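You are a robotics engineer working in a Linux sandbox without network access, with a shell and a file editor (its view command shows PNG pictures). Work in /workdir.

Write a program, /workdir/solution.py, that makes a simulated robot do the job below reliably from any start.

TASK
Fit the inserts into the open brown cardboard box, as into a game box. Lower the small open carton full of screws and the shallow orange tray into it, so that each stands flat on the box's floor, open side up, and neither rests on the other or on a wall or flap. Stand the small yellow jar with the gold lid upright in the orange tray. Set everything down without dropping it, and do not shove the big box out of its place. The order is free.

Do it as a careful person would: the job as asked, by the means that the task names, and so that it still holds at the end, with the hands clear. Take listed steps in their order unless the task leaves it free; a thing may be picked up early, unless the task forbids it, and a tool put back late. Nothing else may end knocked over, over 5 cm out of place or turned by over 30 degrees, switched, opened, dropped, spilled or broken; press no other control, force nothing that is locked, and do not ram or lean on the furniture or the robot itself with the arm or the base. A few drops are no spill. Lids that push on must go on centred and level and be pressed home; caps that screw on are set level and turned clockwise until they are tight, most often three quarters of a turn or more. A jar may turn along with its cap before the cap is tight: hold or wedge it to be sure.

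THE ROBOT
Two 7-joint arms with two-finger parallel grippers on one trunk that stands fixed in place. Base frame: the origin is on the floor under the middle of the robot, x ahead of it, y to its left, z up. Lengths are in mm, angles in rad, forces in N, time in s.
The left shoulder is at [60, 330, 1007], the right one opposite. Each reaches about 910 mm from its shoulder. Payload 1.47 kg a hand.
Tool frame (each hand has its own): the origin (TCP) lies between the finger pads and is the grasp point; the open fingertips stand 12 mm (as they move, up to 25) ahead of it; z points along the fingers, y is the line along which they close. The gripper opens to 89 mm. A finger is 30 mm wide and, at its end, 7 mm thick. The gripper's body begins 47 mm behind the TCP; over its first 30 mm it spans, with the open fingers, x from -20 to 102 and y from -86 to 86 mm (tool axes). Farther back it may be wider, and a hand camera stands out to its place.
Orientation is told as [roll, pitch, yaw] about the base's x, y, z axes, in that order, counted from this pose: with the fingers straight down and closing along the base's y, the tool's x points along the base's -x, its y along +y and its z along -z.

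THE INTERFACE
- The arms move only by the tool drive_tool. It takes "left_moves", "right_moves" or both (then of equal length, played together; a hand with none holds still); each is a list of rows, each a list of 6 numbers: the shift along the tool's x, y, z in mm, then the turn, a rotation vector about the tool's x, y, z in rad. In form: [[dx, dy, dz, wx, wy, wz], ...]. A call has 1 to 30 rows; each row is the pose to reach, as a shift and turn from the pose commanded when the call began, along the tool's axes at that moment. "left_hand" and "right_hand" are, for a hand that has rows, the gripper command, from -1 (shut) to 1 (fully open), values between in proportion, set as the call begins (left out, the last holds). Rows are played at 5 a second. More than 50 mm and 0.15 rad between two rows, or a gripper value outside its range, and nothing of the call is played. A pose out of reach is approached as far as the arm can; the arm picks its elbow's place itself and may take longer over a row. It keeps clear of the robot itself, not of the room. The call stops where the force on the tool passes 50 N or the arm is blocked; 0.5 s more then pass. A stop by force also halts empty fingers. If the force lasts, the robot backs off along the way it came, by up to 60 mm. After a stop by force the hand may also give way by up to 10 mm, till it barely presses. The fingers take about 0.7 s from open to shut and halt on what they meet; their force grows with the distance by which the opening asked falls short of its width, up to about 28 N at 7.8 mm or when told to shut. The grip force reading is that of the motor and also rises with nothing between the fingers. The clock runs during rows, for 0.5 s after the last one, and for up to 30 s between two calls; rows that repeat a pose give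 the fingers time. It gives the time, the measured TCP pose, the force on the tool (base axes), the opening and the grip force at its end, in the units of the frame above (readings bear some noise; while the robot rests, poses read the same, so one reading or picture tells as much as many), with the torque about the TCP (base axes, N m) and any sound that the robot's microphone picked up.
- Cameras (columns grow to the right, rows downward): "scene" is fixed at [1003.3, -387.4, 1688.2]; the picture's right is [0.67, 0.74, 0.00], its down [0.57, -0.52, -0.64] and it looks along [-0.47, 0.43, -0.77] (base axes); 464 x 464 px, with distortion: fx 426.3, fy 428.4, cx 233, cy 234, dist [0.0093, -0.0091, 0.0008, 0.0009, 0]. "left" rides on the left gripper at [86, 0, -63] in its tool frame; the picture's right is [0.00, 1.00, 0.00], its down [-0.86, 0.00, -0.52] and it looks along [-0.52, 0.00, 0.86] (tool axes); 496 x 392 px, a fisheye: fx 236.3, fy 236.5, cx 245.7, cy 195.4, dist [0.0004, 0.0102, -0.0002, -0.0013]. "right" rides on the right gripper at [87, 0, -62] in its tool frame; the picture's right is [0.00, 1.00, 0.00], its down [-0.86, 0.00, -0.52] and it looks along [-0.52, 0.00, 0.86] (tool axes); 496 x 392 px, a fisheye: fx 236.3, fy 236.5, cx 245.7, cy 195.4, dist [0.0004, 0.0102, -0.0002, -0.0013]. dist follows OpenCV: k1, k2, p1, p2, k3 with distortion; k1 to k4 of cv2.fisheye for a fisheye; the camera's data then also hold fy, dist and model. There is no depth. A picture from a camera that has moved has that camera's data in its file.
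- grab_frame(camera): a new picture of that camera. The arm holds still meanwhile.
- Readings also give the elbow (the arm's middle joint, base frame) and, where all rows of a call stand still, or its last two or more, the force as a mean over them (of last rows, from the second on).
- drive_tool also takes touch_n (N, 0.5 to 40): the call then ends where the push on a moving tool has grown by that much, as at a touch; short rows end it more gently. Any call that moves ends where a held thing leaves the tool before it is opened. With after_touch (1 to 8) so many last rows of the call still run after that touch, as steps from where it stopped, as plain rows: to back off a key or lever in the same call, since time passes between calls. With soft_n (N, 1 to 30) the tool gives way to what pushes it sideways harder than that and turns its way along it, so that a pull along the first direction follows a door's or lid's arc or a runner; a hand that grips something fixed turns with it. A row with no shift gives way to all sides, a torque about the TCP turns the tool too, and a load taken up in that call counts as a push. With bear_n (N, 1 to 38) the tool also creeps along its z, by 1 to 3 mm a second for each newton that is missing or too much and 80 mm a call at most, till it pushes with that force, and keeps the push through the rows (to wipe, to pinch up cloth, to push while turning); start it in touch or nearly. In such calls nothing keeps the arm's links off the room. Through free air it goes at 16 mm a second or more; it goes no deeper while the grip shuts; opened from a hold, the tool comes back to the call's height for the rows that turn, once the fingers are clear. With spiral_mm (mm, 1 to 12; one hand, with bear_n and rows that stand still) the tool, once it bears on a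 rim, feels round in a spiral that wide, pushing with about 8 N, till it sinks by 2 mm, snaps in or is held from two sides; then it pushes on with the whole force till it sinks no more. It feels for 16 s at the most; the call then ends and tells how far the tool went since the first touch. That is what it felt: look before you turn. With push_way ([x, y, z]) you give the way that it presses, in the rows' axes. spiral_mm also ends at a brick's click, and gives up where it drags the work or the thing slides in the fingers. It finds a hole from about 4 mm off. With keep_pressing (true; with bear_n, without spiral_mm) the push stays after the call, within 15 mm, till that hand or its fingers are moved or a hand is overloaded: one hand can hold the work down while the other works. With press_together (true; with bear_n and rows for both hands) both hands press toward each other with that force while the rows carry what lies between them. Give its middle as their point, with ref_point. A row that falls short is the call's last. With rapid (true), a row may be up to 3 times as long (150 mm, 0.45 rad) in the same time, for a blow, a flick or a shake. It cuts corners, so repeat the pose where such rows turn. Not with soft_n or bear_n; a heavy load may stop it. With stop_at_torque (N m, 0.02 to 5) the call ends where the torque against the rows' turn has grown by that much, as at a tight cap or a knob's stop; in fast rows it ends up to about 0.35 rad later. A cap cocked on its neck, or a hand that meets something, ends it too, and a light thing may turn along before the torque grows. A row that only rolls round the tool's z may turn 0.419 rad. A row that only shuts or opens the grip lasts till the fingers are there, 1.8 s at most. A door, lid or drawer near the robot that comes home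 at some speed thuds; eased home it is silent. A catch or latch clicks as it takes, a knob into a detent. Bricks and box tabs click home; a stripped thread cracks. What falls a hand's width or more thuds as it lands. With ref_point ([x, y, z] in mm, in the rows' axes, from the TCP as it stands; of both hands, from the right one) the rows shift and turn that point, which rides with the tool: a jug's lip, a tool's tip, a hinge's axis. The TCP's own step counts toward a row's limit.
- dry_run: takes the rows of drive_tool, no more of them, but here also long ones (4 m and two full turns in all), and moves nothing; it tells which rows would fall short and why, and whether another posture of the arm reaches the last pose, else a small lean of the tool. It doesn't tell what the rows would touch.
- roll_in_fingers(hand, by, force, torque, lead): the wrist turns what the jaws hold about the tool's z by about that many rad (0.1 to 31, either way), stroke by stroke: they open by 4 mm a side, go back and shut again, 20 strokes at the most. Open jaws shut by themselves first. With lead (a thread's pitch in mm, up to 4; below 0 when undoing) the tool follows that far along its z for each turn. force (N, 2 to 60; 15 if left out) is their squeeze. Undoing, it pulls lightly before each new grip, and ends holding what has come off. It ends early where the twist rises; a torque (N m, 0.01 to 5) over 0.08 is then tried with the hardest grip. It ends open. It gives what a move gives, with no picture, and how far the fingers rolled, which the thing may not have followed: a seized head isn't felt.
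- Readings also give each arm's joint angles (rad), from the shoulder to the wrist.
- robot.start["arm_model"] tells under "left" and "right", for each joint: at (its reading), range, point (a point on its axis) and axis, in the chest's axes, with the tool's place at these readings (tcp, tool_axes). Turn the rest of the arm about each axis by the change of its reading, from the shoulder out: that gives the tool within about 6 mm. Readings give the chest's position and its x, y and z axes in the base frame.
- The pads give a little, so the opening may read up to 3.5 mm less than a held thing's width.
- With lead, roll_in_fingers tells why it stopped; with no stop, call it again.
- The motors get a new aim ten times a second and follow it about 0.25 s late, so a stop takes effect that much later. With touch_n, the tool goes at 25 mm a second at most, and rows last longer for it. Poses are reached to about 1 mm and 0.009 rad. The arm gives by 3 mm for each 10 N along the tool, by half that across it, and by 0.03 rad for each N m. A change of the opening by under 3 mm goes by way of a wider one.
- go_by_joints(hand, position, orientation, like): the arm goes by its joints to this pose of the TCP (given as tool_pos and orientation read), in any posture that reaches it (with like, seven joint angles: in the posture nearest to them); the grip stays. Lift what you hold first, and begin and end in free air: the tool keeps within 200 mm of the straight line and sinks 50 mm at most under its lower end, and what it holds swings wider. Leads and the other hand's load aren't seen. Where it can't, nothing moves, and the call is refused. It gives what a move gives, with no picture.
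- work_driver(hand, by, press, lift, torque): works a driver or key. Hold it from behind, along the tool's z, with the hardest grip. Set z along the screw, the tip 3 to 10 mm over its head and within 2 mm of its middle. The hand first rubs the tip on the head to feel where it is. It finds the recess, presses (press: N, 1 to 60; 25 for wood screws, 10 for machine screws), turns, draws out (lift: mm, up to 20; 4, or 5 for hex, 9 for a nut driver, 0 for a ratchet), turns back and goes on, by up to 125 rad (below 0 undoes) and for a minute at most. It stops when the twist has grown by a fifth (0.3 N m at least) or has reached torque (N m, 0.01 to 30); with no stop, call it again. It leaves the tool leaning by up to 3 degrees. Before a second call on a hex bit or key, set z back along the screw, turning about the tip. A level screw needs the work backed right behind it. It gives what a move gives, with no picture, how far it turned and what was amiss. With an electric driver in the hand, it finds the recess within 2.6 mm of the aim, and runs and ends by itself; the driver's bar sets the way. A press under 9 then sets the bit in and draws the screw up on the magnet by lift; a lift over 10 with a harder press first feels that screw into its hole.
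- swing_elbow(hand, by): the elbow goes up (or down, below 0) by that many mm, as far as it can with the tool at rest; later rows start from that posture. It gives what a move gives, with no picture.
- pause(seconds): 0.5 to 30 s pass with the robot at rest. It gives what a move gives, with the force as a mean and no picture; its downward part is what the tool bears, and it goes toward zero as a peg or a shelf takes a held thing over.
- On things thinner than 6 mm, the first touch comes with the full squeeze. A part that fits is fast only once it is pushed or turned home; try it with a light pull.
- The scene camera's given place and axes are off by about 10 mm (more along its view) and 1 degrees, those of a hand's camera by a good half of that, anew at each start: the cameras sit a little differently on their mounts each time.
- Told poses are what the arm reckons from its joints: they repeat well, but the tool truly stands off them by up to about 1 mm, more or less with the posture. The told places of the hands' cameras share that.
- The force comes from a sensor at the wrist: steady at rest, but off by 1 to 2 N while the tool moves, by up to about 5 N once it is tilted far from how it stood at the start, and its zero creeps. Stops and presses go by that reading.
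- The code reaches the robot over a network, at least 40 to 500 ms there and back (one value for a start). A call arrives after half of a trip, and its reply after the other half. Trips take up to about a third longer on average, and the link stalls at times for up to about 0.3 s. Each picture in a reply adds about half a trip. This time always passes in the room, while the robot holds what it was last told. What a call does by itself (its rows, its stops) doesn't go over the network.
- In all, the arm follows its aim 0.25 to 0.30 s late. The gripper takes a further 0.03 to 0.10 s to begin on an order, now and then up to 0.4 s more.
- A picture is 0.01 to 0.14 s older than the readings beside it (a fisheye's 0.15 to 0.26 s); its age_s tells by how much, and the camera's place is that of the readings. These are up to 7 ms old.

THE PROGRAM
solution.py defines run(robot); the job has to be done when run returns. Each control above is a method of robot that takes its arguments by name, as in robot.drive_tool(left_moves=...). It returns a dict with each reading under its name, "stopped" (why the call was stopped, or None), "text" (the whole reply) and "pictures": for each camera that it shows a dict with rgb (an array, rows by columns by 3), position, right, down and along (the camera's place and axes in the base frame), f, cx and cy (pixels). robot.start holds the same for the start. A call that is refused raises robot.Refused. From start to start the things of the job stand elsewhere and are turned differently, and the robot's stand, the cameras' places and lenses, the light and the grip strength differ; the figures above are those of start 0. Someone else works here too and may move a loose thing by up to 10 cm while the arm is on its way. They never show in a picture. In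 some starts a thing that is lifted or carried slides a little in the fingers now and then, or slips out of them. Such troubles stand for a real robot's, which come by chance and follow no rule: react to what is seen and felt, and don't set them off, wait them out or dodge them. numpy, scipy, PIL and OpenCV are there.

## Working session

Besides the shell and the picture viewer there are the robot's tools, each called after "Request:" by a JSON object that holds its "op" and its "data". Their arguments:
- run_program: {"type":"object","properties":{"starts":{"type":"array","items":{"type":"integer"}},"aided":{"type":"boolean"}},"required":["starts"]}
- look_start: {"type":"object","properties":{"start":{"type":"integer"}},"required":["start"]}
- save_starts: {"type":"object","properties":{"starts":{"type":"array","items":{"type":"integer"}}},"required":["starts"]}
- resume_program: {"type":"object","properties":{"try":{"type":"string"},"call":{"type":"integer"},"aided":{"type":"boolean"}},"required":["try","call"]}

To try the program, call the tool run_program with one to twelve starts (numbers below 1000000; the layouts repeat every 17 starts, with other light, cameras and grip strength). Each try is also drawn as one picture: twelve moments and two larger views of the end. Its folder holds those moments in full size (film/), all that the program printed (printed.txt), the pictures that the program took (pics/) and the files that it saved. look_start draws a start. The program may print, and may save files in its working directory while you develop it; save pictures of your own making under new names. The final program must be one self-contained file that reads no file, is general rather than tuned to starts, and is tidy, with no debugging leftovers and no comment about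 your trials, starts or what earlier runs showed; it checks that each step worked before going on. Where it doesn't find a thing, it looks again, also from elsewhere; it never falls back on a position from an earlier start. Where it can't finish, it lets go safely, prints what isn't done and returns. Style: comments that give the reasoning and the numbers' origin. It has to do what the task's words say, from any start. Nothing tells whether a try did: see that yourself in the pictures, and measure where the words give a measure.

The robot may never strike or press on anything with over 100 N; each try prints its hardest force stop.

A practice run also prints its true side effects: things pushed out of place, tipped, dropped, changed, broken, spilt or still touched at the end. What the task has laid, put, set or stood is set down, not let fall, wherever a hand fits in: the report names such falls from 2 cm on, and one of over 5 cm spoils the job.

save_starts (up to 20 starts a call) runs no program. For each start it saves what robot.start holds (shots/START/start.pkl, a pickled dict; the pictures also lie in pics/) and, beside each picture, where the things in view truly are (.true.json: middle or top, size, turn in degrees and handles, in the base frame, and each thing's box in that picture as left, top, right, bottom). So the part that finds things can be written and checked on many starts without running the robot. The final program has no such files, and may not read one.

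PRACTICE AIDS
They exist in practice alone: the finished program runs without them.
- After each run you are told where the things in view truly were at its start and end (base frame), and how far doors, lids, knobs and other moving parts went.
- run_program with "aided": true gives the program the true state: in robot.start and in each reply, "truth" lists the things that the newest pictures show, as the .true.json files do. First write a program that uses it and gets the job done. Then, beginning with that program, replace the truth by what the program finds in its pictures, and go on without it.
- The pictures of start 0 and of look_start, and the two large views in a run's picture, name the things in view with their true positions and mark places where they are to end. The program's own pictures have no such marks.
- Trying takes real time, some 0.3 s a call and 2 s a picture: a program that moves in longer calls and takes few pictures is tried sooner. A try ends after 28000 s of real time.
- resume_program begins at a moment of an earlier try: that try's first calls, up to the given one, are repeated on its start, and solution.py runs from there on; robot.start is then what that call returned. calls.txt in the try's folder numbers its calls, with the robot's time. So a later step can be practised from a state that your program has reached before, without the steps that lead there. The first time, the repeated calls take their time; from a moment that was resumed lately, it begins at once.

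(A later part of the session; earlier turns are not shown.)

Request:
{"op": "run_program", "data": {"starts": [0], "aided": true}}

```text
start 0: the program ran to its end; ended at 56 s after 30 calls; force stops 0; side effects: none; picture: runs/002_start0/film.png
truly, at the start (base frame, mm): box of wood screws middle [675.0, 423.0, 876.0], turned -135.0 degrees; orange sponge dish middle [605.0, -302.0, 861.0], turned 170.0 degrees; small wax jar middle [550.0, -410.0, 885.0], turned -90.0 degrees; orange sponge dish top [605.0, -302.0, 853.0], turned 170.0 degrees; open cardboard box middle [549.0, 73.0, 930.0], turned 85.0 degrees; wax jar lid middle [550.0, -410.0, 918.0], turned -90.0 degrees; brass hub cover middle [755.0, -10.0, 877.0], turned -89.0 degrees
truly, at the end (base frame, mm): box of wood screws middle [675.0, 423.0, 876.0], turned -135.0 degrees; carton top [546.0, 71.0, 856.0], turned 85.0 degrees; orange sponge dish middle [605.0, -302.0, 861.0], turned 170.0 degrees; small wax jar middle [550.0, -410.0, 885.0], turned -90.0 degrees; orange sponge dish top [605.0, -302.0, 853.0], turned 170.0 degrees; open cardboard box middle [549.0, 73.0, 930.0], turned 85.0 degrees; wax jar lid middle [550.0, -410.0, 918.0], turned -90.0 degrees
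truly, parts that move: nail slides from 0 (shut) to 26 (open) mm: 0 at the start, 0 to 0 on the way, 0 at the end; red wire's sleeve slides from -45 (shut) to 45 (open) mm: 0 at the start, 0 to 0 on the way, 0 at the end; blue wire's sleeve slides from -45 (shut) to 45 (open) mm: 0 at the start, 0 to 0 on the way, 0 at the end
8.9 0.1 q [ 0.569  0.166 -0.159  1.398  0.033  1.58   0.412] t 11.0 []
left go [ 569.  113. 1120.] 0 at [ 568.8  112.6 1119.4] [ 0.004  0.    -0.004] F [-0.3 -0.2  0.3] M [ 0.04 -0.04  0.01] w 88.9 0.1 q [ 0.358  0.311  0.063  1.204 -0.023  1.627 -2.73 ] t 17.4 []
left go [ 635.  423. 1050.] 0.79 at [ 634.4  423.  1049.9] [-0.002  0.004  0.789] F [-0.2 -0.1  0.3] M [ 0.02 -0.02  0.01] w 88.9 0.0 q [-0.026  0.384 -0.182  1.309  0.072  1.457 -2.555] t 20.7 []
left go [675. 423. 950.] 0.79 at [675.2 423.  950.2] [ 0.003 -0.003  0.78 ] F [-0.1  0.   0.1] M [-0.01 -0.03  0.  ] w 88.9 0.0 q [-0.003  0.552 -0.202  1.344  0.106  1.257 -2.571] t 22.5 []
right go [ 605. -302. 1050.] -1.57 at [ 605.5 -301.6 1050.6] [-0.002  0.002 -1.566] F [0.2 0.2 0.3] M [-0.02  0.02 -0.01] w 88.9 0.1 q [ 0.894  0.412 -1.075  1.492  0.363  1.456 -1.765] t 26.4 []
right go [ 605. -302.  950.] 3.14 at [ 604.9 -302.   949.8] [3.000e-03 0.000e+00 3.138e+00] F [0.2 0.3 0.3] M [-0.04  0.02  0.01] w 88.9 0.0 q [ 1.073  0.661 -1.314  1.717  0.663  1.297 -0.382] t 30.2 []
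right go [ 550. -410. 1000.] 3.14 at [ 550.6 -410.2 1000. ] [ 0.     0.005 -3.14 ] F [0.  0.1 0.2] M [-0.01  0.   -0.01] w 88.9 0.0 q [ 1.143  0.499 -1.552  1.84   0.518  1.323 -0.545] t 32.3 []
right go [ 550. -410.  950.] 3.14 at [ 549.7 -409.1  949.5] [ 2.000e-03  0.000e+00 -3.141e+00] F [0.3 0.2 0.1] M [-0.01  0.03  0.01] w 88.9 0.0 q [ 1.11   0.539 -1.478  1.937  0.578  1.211 -0.579] t 33.9 []
right go [ 550. -410. 1200.] 3.14 at [ 550.8 -411.2 1199.6] [-2.000e-03 -2.000e-03 -3.141e+00] F [0.3 0.4 0.1] M [-0.04  0.05  0.  ] w 88.9 0.1 q [ 0.709  0.463 -1.368  1.079  0.483  1.923 -0.459] t 36.8 []
left go [ 550.  400. 1100.] 0.79 at [ 549.4  399.2 1100.7] [-0.001  0.     0.789] F [-0.1  0.   0.2] M [ 0.01 -0.01  0.  ] w 88.9 0.1 q [ 0.045  0.063 -0.195  1.585  0.014  1.494 -2.503] t 39.1 []
left go [ 400.  150. 1150.] 3.14 at [ 400.4  150.8 1149.3] [-2.000e-03  3.000e-03  3.141e+00] F [-0.1  0.1  0.2] M [-0.02 -0.02  0.  ] w 88.9 0.1 q [ 0.122 -0.297  0.291  1.806  0.08   1.616  0.405] t 43.8 []
right go [ 400. -150. 1180.] 1.57 at [ 399.2 -150.7 1181.3] [-0.009 -0.901  1.578] F [0.1 0.5 0.5] M [-0.12  0.05  0.03] w 88.9 0.0 q [ 1.747  0.84  -2.402  2.061  1.372  2.25   1.197] t 48.8 []
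left go [ 400.  150. 1150.] 1.57 at [ 399.7  150.  1150. ] [0.    0.    1.576] F [ 0.   0.1 -0.1] M [-0.01 -0.01  0.  ] w 88.9 0.0 q [ 0.33  -0.281  0.126  1.801  0.035  1.62  -1.112] t 52.6 []
left grip 0 -> 0.0 22.8 F [-0.2  0.   0. ]
```

```bash
cd /workdir; ls runs/002_start0 runs/002_start0/*/ | head -70 | tr '\n' ' '; head -c 3500 runs/002_start0/printed.txt | tail -c 2300; cat > dev/mlog.py <<'E'
import pickle,sys,cv2,numpy as np
L=pickle.load(open(sys.argv[1]+'/log.pkl','rb'))
idx=[int(a) for a in sys.argv[3:]] or range(len(L))
sc=float(sys.argv[2])
ims=[]
for i in idx:
    tag,cam,_,r=L[i]
    im=r['pictures'][cam]['rgb'][:,:,::-1].copy(); im=cv2.resize(im,(int(496*sc),int(392*sc)),interpolation=cv2.INTER_CUBIC)
    cv2.putText(im,f'{i} {tag}',(5,20),0,0.6,(0,255,0),2); ims.append(im)
n=3 if sc<=1 else 2
while len(ims)%n: ims.append(ims[0]*0)
cv2.imwrite('dev/v.png',np.vstack([np.hstack(ims[i:i+n]) for i in range(0,len(ims),n)]))
E
python3 dev/mlog.py runs/002_start0 1 0 1 2 3 4 5 6 7 8 9 
```

```text
runs/002_start0: calls.txt film film.png log.pkl pics printed.txt solution.py  runs/002_start0/film/: 00_0s.png 01_11s.png 02_17s.png 03_17s.png 04_23s.png 05_30s.png 06_37s.png 07_44s.png 08_49s.png 09_49s.png 10_55s.png 11_56s.png  runs/002_start0/pics/: 000_left.json 000_left.png 000_right.json 000_right.png 000_scene.json 000_scene.png 002_left.json 002_left.png 004_right.json 004_right.png 007_left.json 007_left.png 010_left.json 010_left.png 012_left.json 012_left.png 015_left.json 015_left.png 017_right.json 017_right.png 020_right.json 020_right.png 022_right.json 022_right.png 024_right.json 024_right.png 031_right.json 031_right.png 034_right.json 034_right.png 037_right.json 037_right.png 038_left.json 038_left.png 398.9, 200.3, 1249.8]
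left_orientation: [0.002, 0.293, 0.302]
left_wrist_force: [-0.4, 0.2, 0.7]
left_moment: [-0.02, -0.08, 0.02]
left_grip_width: 88.9
left_gripper_force: 0.1
left_joint angles: [0.602, 0.042, -0.38, 1.124, 0.201, 2.225, -2.519]
left_elbow: [121.1, 311.0, 1298.0]
right_tool_pos: [330.3, -210.2, 1185.8]
right_orientation: [0.0, 0.0, 0.0]
right_wrist_force: [0.1, 0.0, 0.1]
right_moment: [0.01, 0.01, 0.0]
right_grip_width: 88.9
right_gripper_force: 0.0
right_joint angles: [1.199, -0.62, -0.45, 1.874, -0.265, 1.829, -2.388]
right_elbow: [33.2, -461.0, 1272.9]
left joints allow a turn about the tool's z of: [0.524, -5.585]
chest position: [-0.3, 0.0, 1007.1]
chest axes: [[1.0, 0.0, 0.0], [0.0, 1.0, 0.0], [0.0, 0.0, 1.0]]
taken dict_keys(['stopped', 'text', 'taken', 'truth', 'pictures'])
right go [ 400. -250. 1250.] -0.3 at [ 400.2 -249.7 1250.1] [ 0.     0.302 -0.304] F [-0.2  0.7 -0.8] M [-0.09  0.01  0.04] w 88.9 0.0 q [ 1.112  0.028 -1.019  1.148  0.178  2.25  -2.656] t 4.5 []
left go [ 529.  113. 1120.] 3.14 at [ 529.5  112.3 1121. ] [ 7.000e-03 -3.000e-03  3.142e+00] F [-0.2 -0.2  0.1] M [ 0.02 -0.03  0.  ] w 88.9 0.1 q [ 0.569  0.166 -0.159  1.398  0.033  1.58   0.412] t 11.0 []
left go [ 569.  113. 1120.] 0 at [ 568.8  112.6 1119.4] [ 0.004  0.    -0.004] F [-0.3 -0.2  0.3] M [ 0.04 -0.04  0.01] w 88.9 0.1 q [ 0.358  0.311  0.063  1.204 -0.023  1.627 -2.73 ] t 17.4 []
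left go [ 635.  423. 1050.] 0.79 at [ 634.4  423.  1049.9] [-0.002  0.004  0.789] F [-0.2 -0.1  0.3] M [ 0.02 -0.02  0.01] w 88.9 0.0 q [-0.026  0.384 -0.182  1.309  0.072  1.457 -2.555] t 20.7 []
left go [675. 423. 950.] 0.79 at [675.2 423.  950.2] [ 0.003 -0.003  0.78 ] F [-0.1  0.   0.1] M [-0.01 -0.03  0.  ] w 88.9 0.0 q [-0.003  0.552 -0.202  1.344  0.106  1.257 -2.571] t 22.5 []
right go [ 605. -302. 1050.] -1.57 at [ 605.5 -301.6 1050.6] [-0.002  0.002 -1.566] F [0.2 0.2 0.3] M [-0.02  0.02 -0.01] w 88.9 0.1 q [ 0.894  0.412 -1.075  1.492  0.363  1.456 -1.765] t 26.4 []
right go [ 605. -302.  950.] 3.14 at [ 604.9 -302.   949.8] [3.000e-03 0.000e+00 3.138e+00] F [0.2 0.3 0.3] M [-0.04  0.02  0.01] w 88.9 0.0 q [ 1.073  0.661 -1.314  1.717  0.663  1.297 -0.382] t 30.2 []
right go [ 550. -410. 1000.] 3.14 at [ 550.6 -410.2 1000. ] [ 0.     0.005 -3.14 ] F [0.  0.1 0.2] M 
```

View /workdir/dev/v.png

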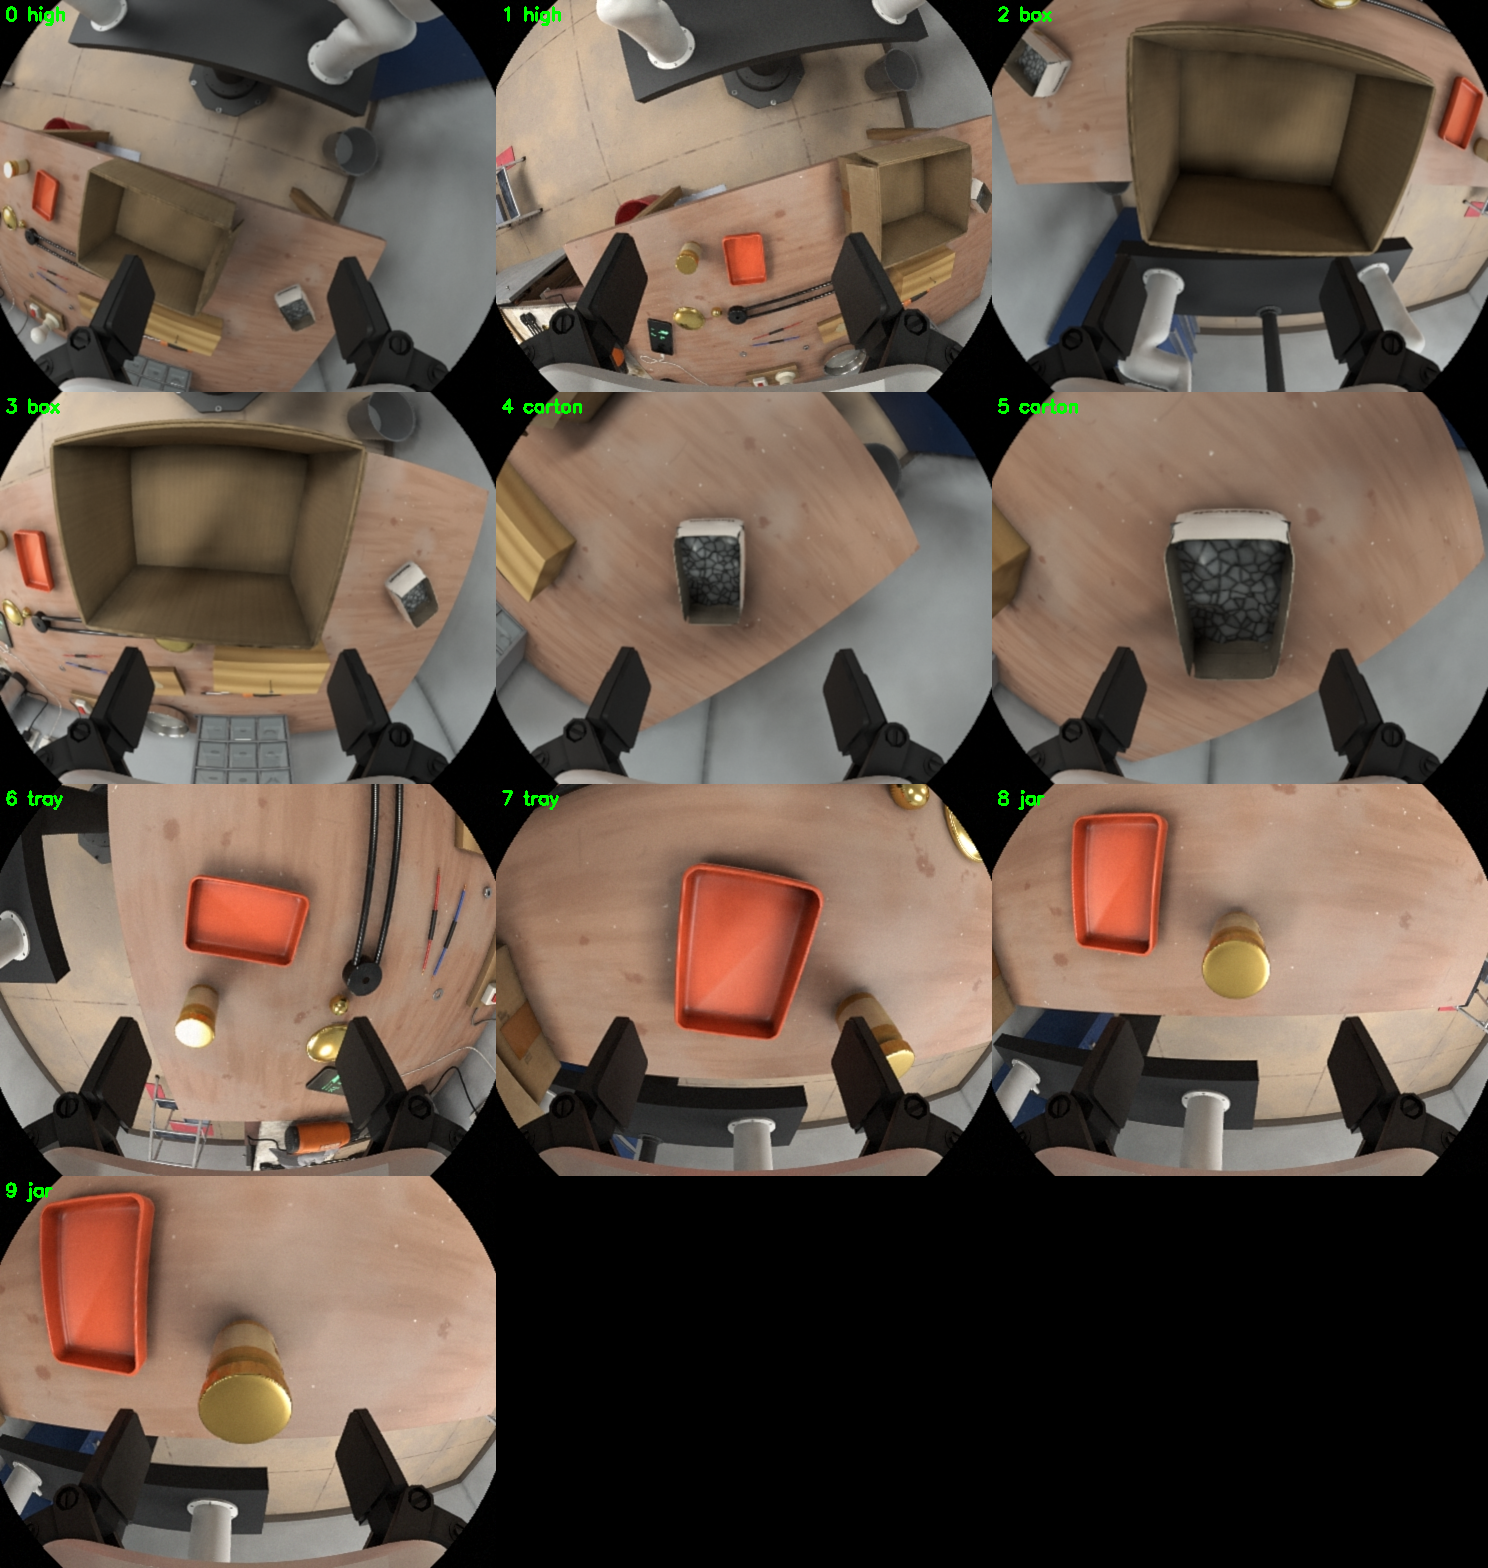

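```bash
cd /workdir; python3 dev/mlog.py runs/002_start0 1.5 10 11 12 13
```

```text
(no output)
```

View /workdir/dev/v.png

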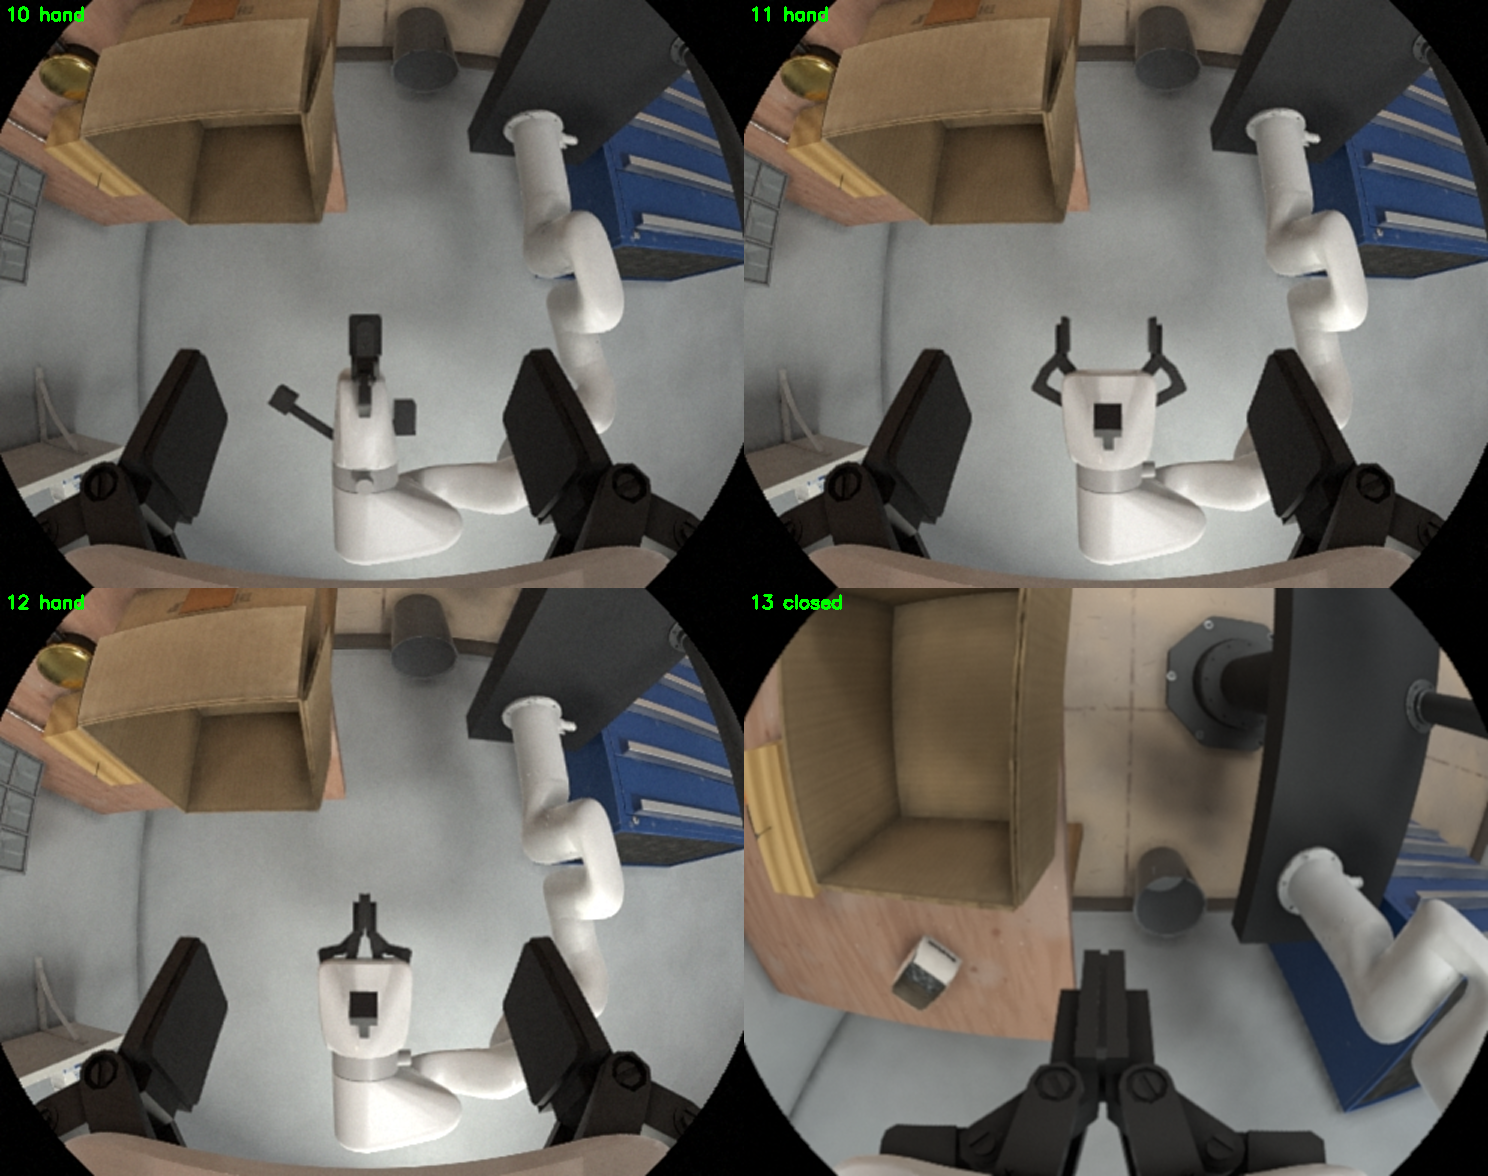

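```bash
cd /workdir; cat > dev/cam.py <<'E'
import numpy as np, cv2
from scipy.spatial.transform import Rotation as Rot
DOWN=np.diag([-1.,1,-1])
def proj(pic,P):
    R=np.array([pic['right'],pic['down'],pic['along']]); q=(P-pic['position'])@R.T
    r=np.hypot(q[...,0],q[...,1])+1e-9; d=pic['dist']
    if pic['model']=='fisheye':
        t=np.arctan2(r,q[...,2]); t2=t*t; s=t*(1+t2*(d[0]+t2*(d[1]+t2*(d[2]+t2*d[3]))))/r
        x,y=q[...,0]*s,q[...,1]*s
    else:
        x,y=q[...,0]/q[...,2],q[...,1]/q[...,2]; r2=x*x+y*y; k=1+r2*(d[0]+r2*(d[1]+r2*d[4]))
        x,y=x*k+2*d[2]*x*y+d[3]*(r2+2*x*x),y*k+d[2]*(r2+2*y*y)+2*d[3]*x*y
    return np.stack([pic['f']*x+pic['cx'],pic['fy']*y+pic['cy']],-1)
def rect(pic,o,a,b,ra,rb,res,grid=None):
    u=np.arange(ra[0],ra[1],res);v=np.arange(rb[0],rb[1],res)
    P=o+u[None,:,None]*a+v[:,None,None]*b
    uv=proj(pic,P).astype(np.float32)
    im=cv2.remap(pic['rgb'][:,:,::-1].copy(),uv[...,0],uv[...,1],cv2.INTER_CUBIC)
    if grid:
        ov=im.copy()
        for g in range(-1000,1000,grid):
            x=int((g-ra[0])/res);y=int((g-rb[0])/res)
            cv2.line(ov,(x,0),(x,im.shape[0]),(0,255,0));cv2.line(ov,(0,y),(im.shape[1],y),(0,255,0))
            cv2.putText(im,str(g),(x+1,12),0,0.35,(0,0,255));cv2.putText(im,str(g),(0,y-1),0,0.35,(0,0,255))
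        im=cv2.addWeighted(im,.75,ov,.25,0)
    return im
def pose(r,side): return np.array(r[side+'_tool_pos']),Rot.from_euler('xyz',r[side+'_orientation']).as_matrix()@DOWN
E
cat > dev/t.py <<'E'
import pickle,sys; sys.path.insert(0,'dev')
from cam import *
L=pickle.load(open('runs/002_start0/log.pkl','rb'))
ims=[]
for i,ax in ((10,0),(11,1),(12,1)):
    _,c,st,r=L[i]; p,R=pose(st,'left')
    ims.append(rect(r['pictures'][c],p,R[:,ax],R[:,2],(-100,130) if ax==0 else (-100,100),(-220,40),0.45,20))
cv2.imwrite('dev/v.png',np.hstack(ims))
E
python3 dev/t.py
```

```text
(no output)
```

View /workdir/dev/v.png

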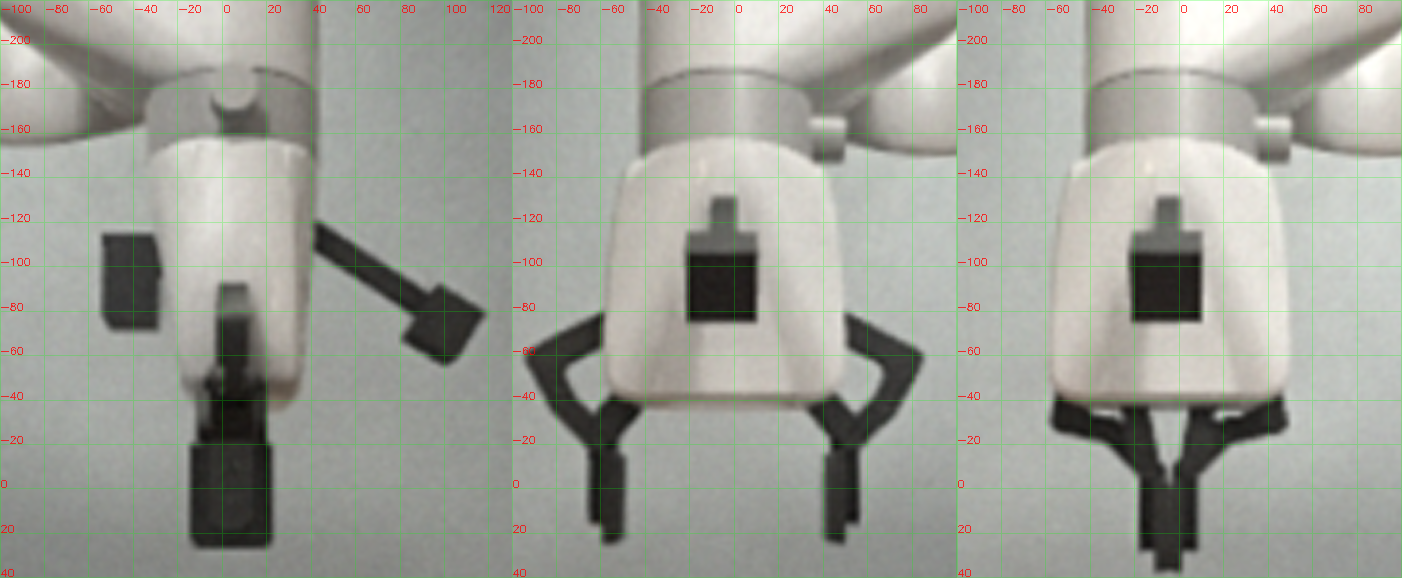

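```bash
cd /workdir; cat > dev/t.py <<'E'
import pickle,sys; sys.path.insert(0,'dev')
from cam import *
np.set_printoptions(precision=2,suppress=True)
for i in range(17):
    s=pickle.load(open(f'shots/{i}/start.pkl','rb'))
    for c in ('left',):
        pic=s['pictures'][c]; p,R=pose(s,c)
        print(i,c,R.T@(pic['position']-p),R.T@pic['along'],pic['f'],pic['cx'],pic['cy'],pic['rgb'].shape,pic['model'])
L=pickle.load(open('runs/002_start0/log.pkl','rb'))
ims=[]
for i in (4,5):
    im=L[i][3]['pictures']['left']['rgb'][240:392,:,::-1]
    im=(255*(im/255.)**0.5).astype(np.uint8)
    ims.append(cv2.resize(np.hstack([im[:,20:180],im[:,310:470]]),None,fx=4.5,fy=4.5,interpolation=cv2.INTER_CUBIC))
cv2.imwrite('dev/v.png',ims[0])
E
python3 dev/t.py
```

```text
0 left [ 86.74   0.3  -62.29] [-0.52 -0.    0.85] 236.3 245.7 195.4 (392, 496, 3) fisheye
1 left [ 85.9   0.2 -62.8] [-0.52 -0.    0.86] 236.3 245.7 195.4 (392, 496, 3) fisheye
2 left [ 86.48   0.25 -62.67] [-0.52 -0.    0.86] 236.3 245.7 195.4 (392, 496, 3) fisheye
3 left [ 86.3   0.1 -63. ] [-0.52  0.    0.86] 236.3 245.7 195.4 (392, 496, 3) fisheye
4 left [ 85.9    0.03 -62.8 ] [-0.52  0.    0.86] 236.3 245.7 195.4 (392, 496, 3) fisheye
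5 left [ 86.    -0.05 -63.  ] [-0.52  0.    0.86] 236.3 245.7 195.4 (392, 496, 3) fisheye
6 left [ 86.2   -0.35 -62.7 ] [-0.52 -0.    0.86] 236.3 245.7 195.4 (392, 496, 3) fisheye
7 left [ 86.3    0.01 -62.7 ] [-0.52 -0.    0.86] 236.3 245.7 195.4 (392, 496, 3) fisheye
8 left [ 86.2  -0.5 -62.9] [-0.52 -0.    0.86] 236.3 245.7 195.4 (392, 496, 3) fisheye
9 left [ 86.1   0.3 -63. ] [-0.52  0.    0.86] 236.3 245.7 195.4 (392, 496, 3) fisheye
10 left [ 86.3  -0.1 -62.9] [-0.52  0.    0.86] 236.3 245.7 195.4 (392, 496, 3) fisheye
11 left [ 86.4  -0.2 -62.7] [-0.52  0.    0.86] 236.3 245.7 195.4 (392, 496, 3) fisheye
12 left [ 86.4  -0.4 -62.9] [-0.52  0.    0.86] 236.3 245.7 195.4 (392, 496, 3) fisheye
13 left [ 86.33   0.4  -62.63] [-0.52 -0.    0.86] 236.3 245.7 195.4 (392, 496, 3) fisheye
14 left [ 86.    -0.25 -62.8 ] [-0.52 -0.    0.86] 236.3 245.7 195.4 (392, 496, 3) fisheye
15 left [ 86.4   0.2 -62.7] [-0.51  0.    0.86] 236.3 245.7 195.4 (392, 496, 3) fisheye
16 left [ 86.3    0.23 -62.7 ] [-0.52 -0.    0.86] 236.3 245.7 195.4 (392, 496, 3) fisheye
```

View /workdir/dev/v.png

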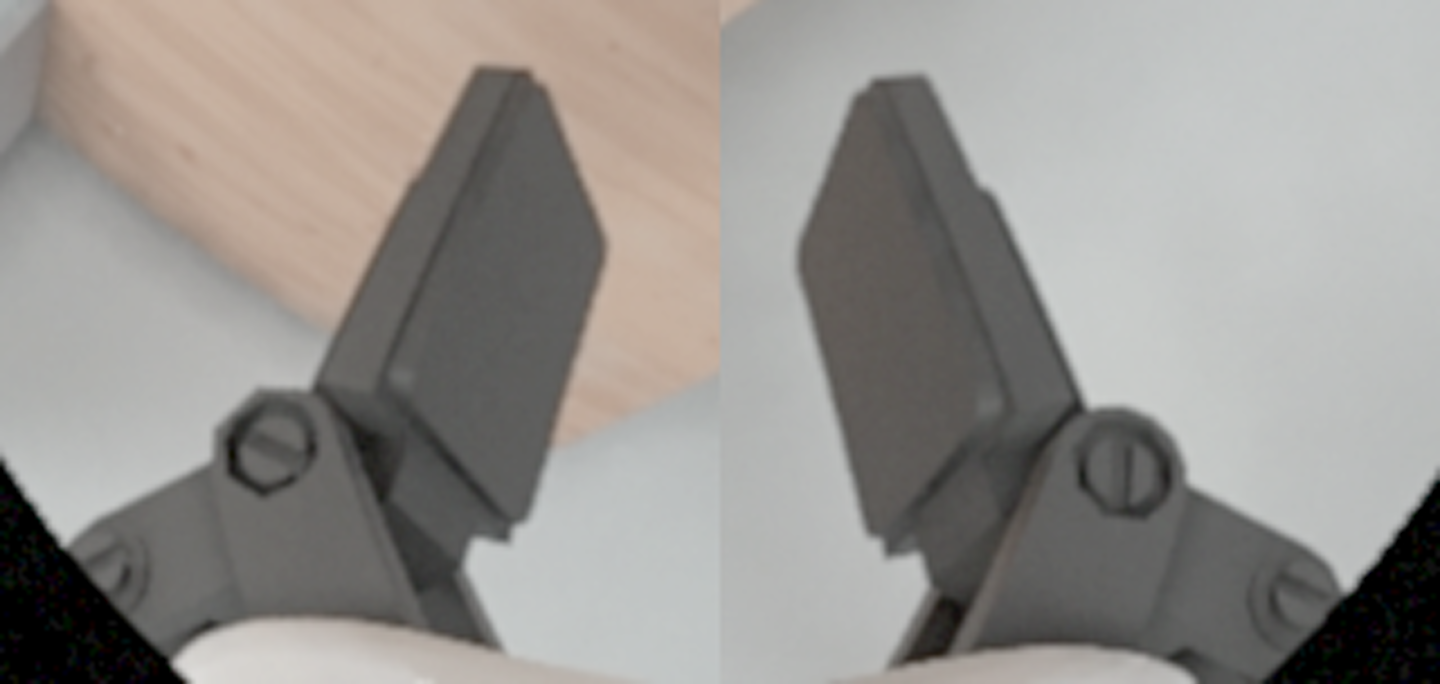

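```bash
cd /workdir; cat > dev/fing.py <<'E'
import pickle,sys; sys.path.insert(0,'dev')
from cam import *
from scipy.optimize import least_squares
from scipy.ndimage import map_coordinates
np.set_printoptions(precision=2,suppress=True,linewidth=160)
def edges(m,w=89):
    xf,zt,zp,xr,t1,t2,xe=m
    E=[]
    for s in (-1,1):
        h=w/2
        for a,b,n in (((xf,h+2.5,zt),(xf,h+6,zt),4),((11,h,zp),(-11,h,zp),8),((xr,h,zp-4),(xr,h,-22),10),((xf,h+t1,zt-3),(xf,h+t1,-2),6),((xe,h+t2,-4),(xe,h+t2,-22),8)):
            a,b=np.array(a,float),np.array(b,float); a[1]*=s;b[1]*=s
            for t in np.linspace(0,1,n): E.append((a+(b-a)*t,(b-a)/np.linalg.norm(b-a)*1.0,np.array([0,s*(h+4),-8.])))
    return [np.array(x) for x in zip(*E)]
def campic(pic,x):
    R=pic['R0']@Rot.from_rotvec(x[3:]).as_matrix()
    return dict(pic,position=pic['p0']+x[:3],right=R[:,0],down=R[:,1],along=R[:,2])
def normals(pic,E):
    uv=proj(pic,E[0]); t=proj(pic,E[0]+E[1])-uv; n=np.stack([-t[:,1],t[:,0]],1); n/=np.linalg.norm(n,axis=1)[:,None]
    n*=np.sign(((uv-proj(pic,E[2]))*n).sum(1))[:,None]
    return uv,n
def samp(g,uv): return map_coordinates(g,[uv[...,1],uv[...,0]],order=1,mode='nearest')
def measure(pic,g,E,rng):
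    uv,n=normals(pic,E); o=np.arange(-rng-1,rng+1.01,.25)
    v=samp(g,uv[:,None]+o[None,:,None]*n[:,None]); d=v[:,8:]-v[:,:-8]; o=o[4:-4]
    k=d.argmax(1); s=d.max(1)
    ww=np.clip(d-0.6*s[:,None],0,None)*(abs(o[None]-o[k][:,None])<2)
    off=(ww*o).sum(1)/(ww.sum(1)+1e-9)
    return uv+off[:,None]*n,n,np.clip(s/25,0,1)
m=np.array([15,12,11,-15,7,13,12.])
a=np.arcsin(0.5175); R0=np.array([[0,1,0],[-np.cos(a),0,-np.sin(a)],[-np.sin(a),0,np.cos(a)]]).T
D=[]
for i in range(17):
    s=pickle.load(open(f'shots/{i}/start.pkl','rb'))
    for c in ('left','right'):
        pic=dict(s['pictures'][c],R0=R0,p0=np.array([86.25,0,-62.8])); g=cv2.GaussianBlur(pic['rgb'].astype(np.float32).mean(2),(0,0),.6)
        E=edges(m); p0=campic(pic,np.zeros(6)); uv,n=normals(p0,E)
        G=np.stack(np.meshgrid(*[np.arange(-12,12.1,1)]*3),-1).reshape(-1,3)
        U=proj(p0,E[0][None]-G[:,None]); lg=np.log(g+10)
        sc=np.clip(samp(lg,U+2.5*n)-samp(lg,U-2.5*n),-.7,.7).mean(1)
        D.append([pic,g,np.r_[G[sc.argmax()],0,0,0],i,c,sc.max()])
SIG=np.array([4,4,4,.007,.007,.007])
for it,rng in enumerate((4,3,2,2,2)):
    E=edges(m); M=[measure(campic(d[0],d[2]),d[1],E,rng) for d in D]
    def res(x):
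        E=edges(x[:7]); out=[(x[:7]-[15,12,11,-15,7,13,12.])/np.array([.3,.3,2,1,1,2,2])]
        for k,d in enumerate(D):
            y=x[7+6*k:13+6*k]; q,n,w=M[k]
            r=((proj(campic(d[0],y),E[0])-q)*n).sum(1)*w/.5
            out+= [np.sign(r)*np.sqrt(np.log1p(r*r)), y/SIG]
        return np.concatenate(out)
    x=least_squares(res,np.r_[m,np.concatenate([d[2] for d in D])],max_nfev=8).x
    m=x[:7]
    for k,d in enumerate(D): d[2]=x[7+6*k:13+6*k]
    print(m)
E=edges(m); RR=[]
for k,d in enumerate(D):
    q,n,w=M[k]; r=((proj(campic(d[0],d[2]),E[0])-q)*n).sum(1); RR.append(r)
    if k<12: print(d[3],d[4],round(d[5],2),d[2][:3],np.degrees(d[2][3:]),np.median(abs(r)).round(2))
X=np.array([d[2] for d in D]); print(X.mean(0)*[1,1,1,57,57,57],X.std(0)*[1,1,1,57,57,57], abs(X).max(0)); print(np.median(RR,0))
d=D[4]; im=cv2.resize((255*(d[0]['rgb'][:,:,::-1]/255.)**.5).astype(np.uint8),None,fx=4,fy=4,interpolation=cv2.INTER_CUBIC)
for u in proj(campic(d[0],d[2]),E[0]): cv2.circle(im,tuple(((u+.5)*4).astype(int)),1,(0,0,255),-1)
cv2.imwrite('dev/v.png',np.hstack([im[900:1500,200:750],im[900:1500,1200:1750]]))
E
time python3 dev/fing.py
```

```text
[ 15.28  11.51  11.49 -14.06   7.68  12.89   9.73]
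[ 15.34  11.49  11.57 -14.13   7.62  13.97   8.14]
[ 15.34  11.49  11.56 -14.14   7.61  13.95   8.18]
[ 15.34  11.48  11.56 -14.14   7.61  13.95   8.17]
[ 15.34  11.48  11.56 -14.14   7.61  13.95   8.17]
0 left 0.51 [0.88 2.61 5.45] [ 0.57  0.04 -0.23] 0.13
0 right 0.52 [-11.11   0.99   5.44] [-0.12  0.22  0.04] 0.09
1 left 0.52 [-1.33  0.94  8.56] [-0.08  0.05 -0.24] 0.06
1 right 0.54 [-4.99 -0.3  -5.59] [-0.12  0.29  0.19] 0.13
2 left 0.58 [-2.05  4.96 -0.88] [-0.19 -0.12  0.78] 0.1
2 right 0.55 [ 0.4  -3.21  5.6 ] [ 0.13 -0.2  -0.24] 0.08
3 left 0.54 [-2.35 -2.64 10.06] [0.21 0.13 0.11] 0.1
3 right 0.56 [-3.47  3.62  6.84] [ 0.24 -0.09 -0.53] 0.07
4 left 0.53 [-4.65  2.75  3.1 ] [ 0.02  0.1  -0.2 ] 0.1
4 right 0.61 [ 0.39  0.68 -1.81] [ 0.21 -0.51  0.07] 0.1
5 left 0.57 [ 6.73 -1.5  -9.6 ] [ 0.55 -0.06 -0.08] 0.12
5 right 0.59 [-1.76  5.23  0.78] [ 0.08 -0.1   0.05] 0.11
[-1.72  0.5   2.63  0.06  0.08 -0.  ] [4.56 2.66 5.49 0.2  0.22 0.28] [11.11  5.49 10.54  0.01  0.01  0.01]
[ 0.03 -0.   -0.02 -0.04 -0.01 -0.02  0.03  0.01  0.04  0.08  0.05  0.    0.06  0.02  0.1   0.04  0.06  0.04  0.02  0.02 -0.01 -0.03  0.04 -0.    0.04  0.05
  0.03  0.03  0.06  0.04  0.05  0.07  0.04 -0.01  0.01 -0.02  0.05 -0.01  0.03  0.02 -0.05 -0.03 -0.04 -0.03 -0.    0.    0.02  0.03 -0.01 -0.01 -0.03  0.01
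 -0.03 -0.01 -0.05 -0.04 -0.05 -0.08  0.02 -0.03 -0.05 -0.01 -0.   -0.05  0.03  0.01  0.02 -0.01 -0.01 -0.05 -0.08 -0.09]
real	0m17.778s
user	0m23.100s
sys	0m0.296s
```

View /workdir/dev/v.png

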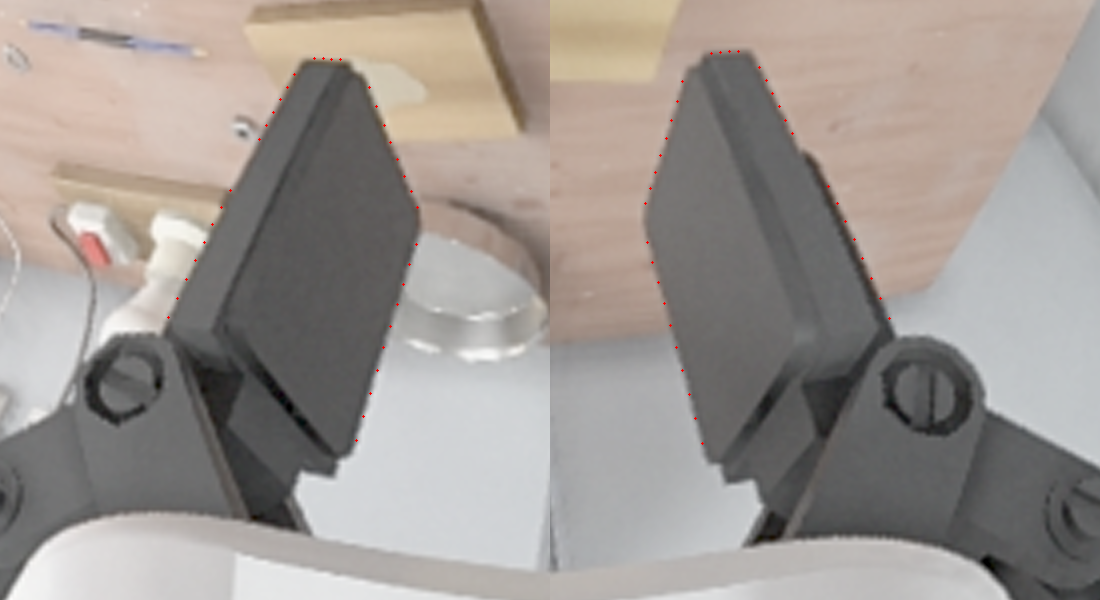

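```bash
cd /workdir; cat > dev/t.py <<'E'
import pickle,sys; sys.path.insert(0,'dev')
from cam import *
L=pickle.load(open('runs/002_start0/log.pkl','rb'))
X={'left':[0.88,2.61,5.45,.57,.04,-.23],'right':[-11.11,.99,5.44,-.12,.22,.04]}
def cor(i):
    _,c,st,r=L[i]; pic=r['pictures'][c]; p,R=pose(st,c); x=np.array(X[c])
    C=np.array([pic['right'],pic['down'],pic['along']]).T@Rot.from_rotvec(np.radians(x[3:])).as_matrix()
    return dict(pic,position=pic['position']+R@x[:3],right=C[:,0],down=C[:,1],along=C[:,2])
def ax(y): y=np.radians(y); return np.array([np.cos(y),np.sin(y),0]),np.array([np.sin(y),-np.cos(y),0])
if __name__=='__main__':
  ims=[]
  for z in (1010,856):
    ims.append(np.hstack([rect(cor(i),np.array([546,71,z]),*ax(85),(-150,150),(-120,120),0.42,20) for i in (2,3)]))
  im=np.vstack(ims); cv2.imwrite('dev/v.png',(255*(im/255.)**.7).astype(np.uint8))
E
python3 dev/t.py
```

```text
(no output)
```

View /workdir/dev/v.png

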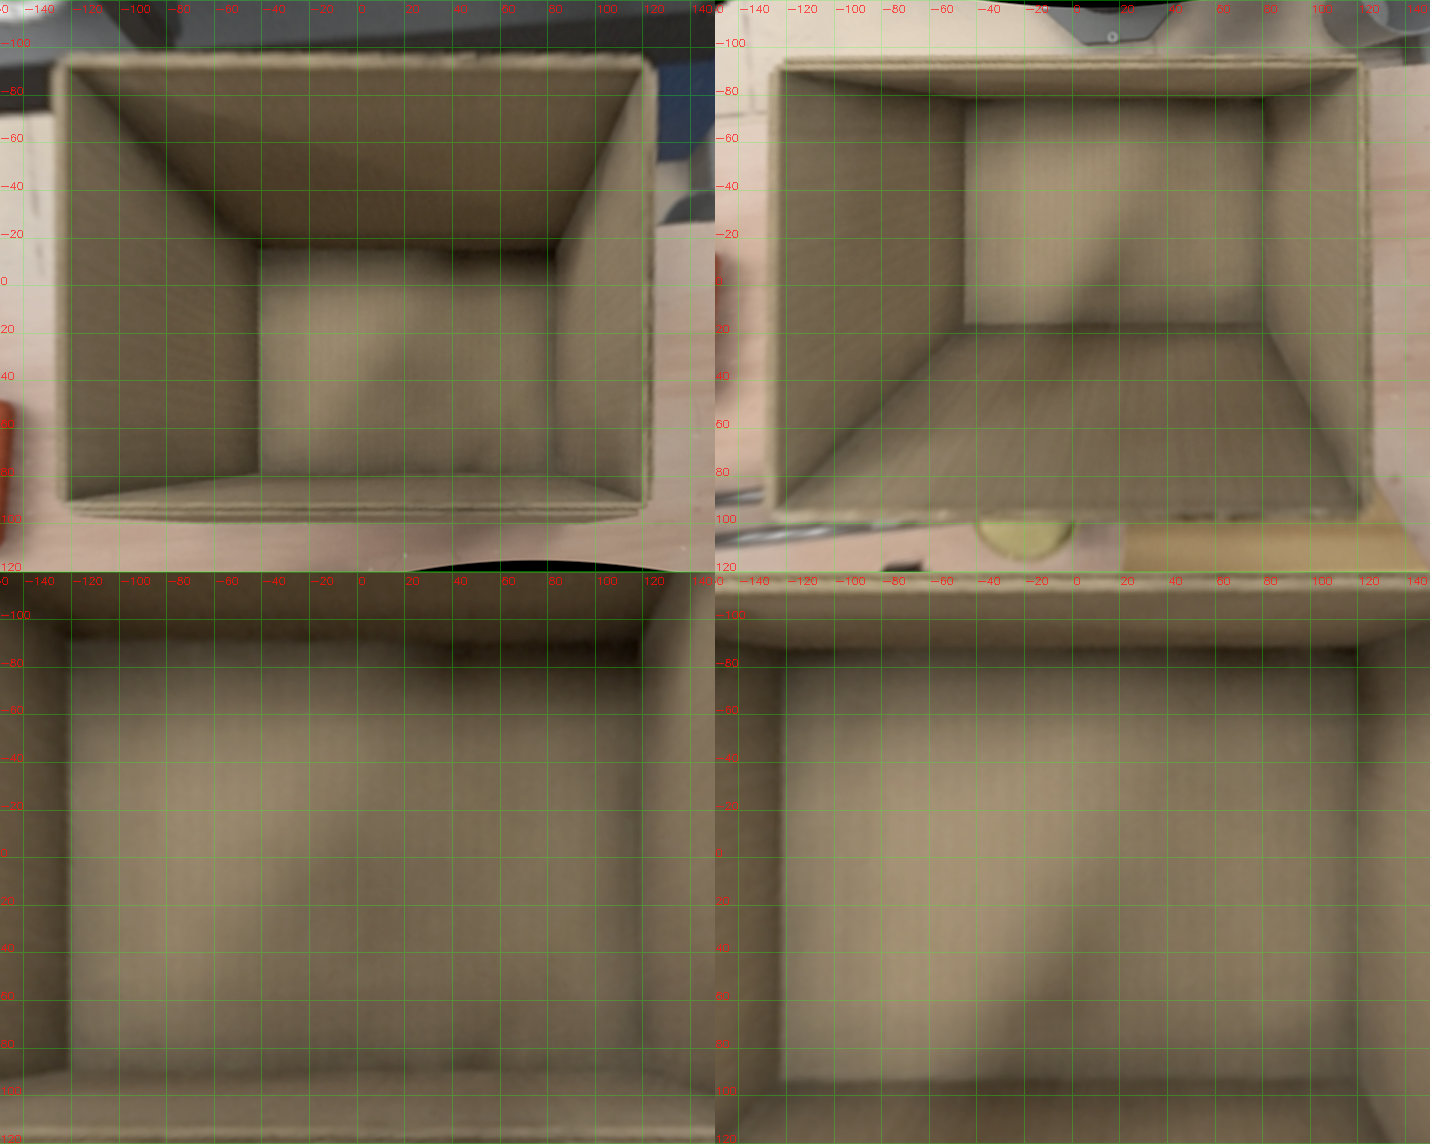

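```bash
cd /workdir; cp dev/t.py dev/t0.py; cat > dev/t.py <<'E'
import sys; sys.path.insert(0,'dev')
from t0 import *
ims=[]
ims.append(np.hstack([rect(cor(i),np.array([605,-302,z]),*ax(170),(-80,80),(-60,60),0.33,10) for i,z in ((7,872),(6,872),(7,853))]))
ims.append(np.hstack([rect(cor(i),np.array([675,423,z]),*ax(45),(-80,80),(-60,60),0.33,10) for i,z in ((5,902),(4,902),(5,850))]))
im=np.vstack(ims); cv2.imwrite('dev/v.png',(255*(im/255.)**.7).astype(np.uint8))
E
python3 dev/t.py
```

```text
(no output)
```

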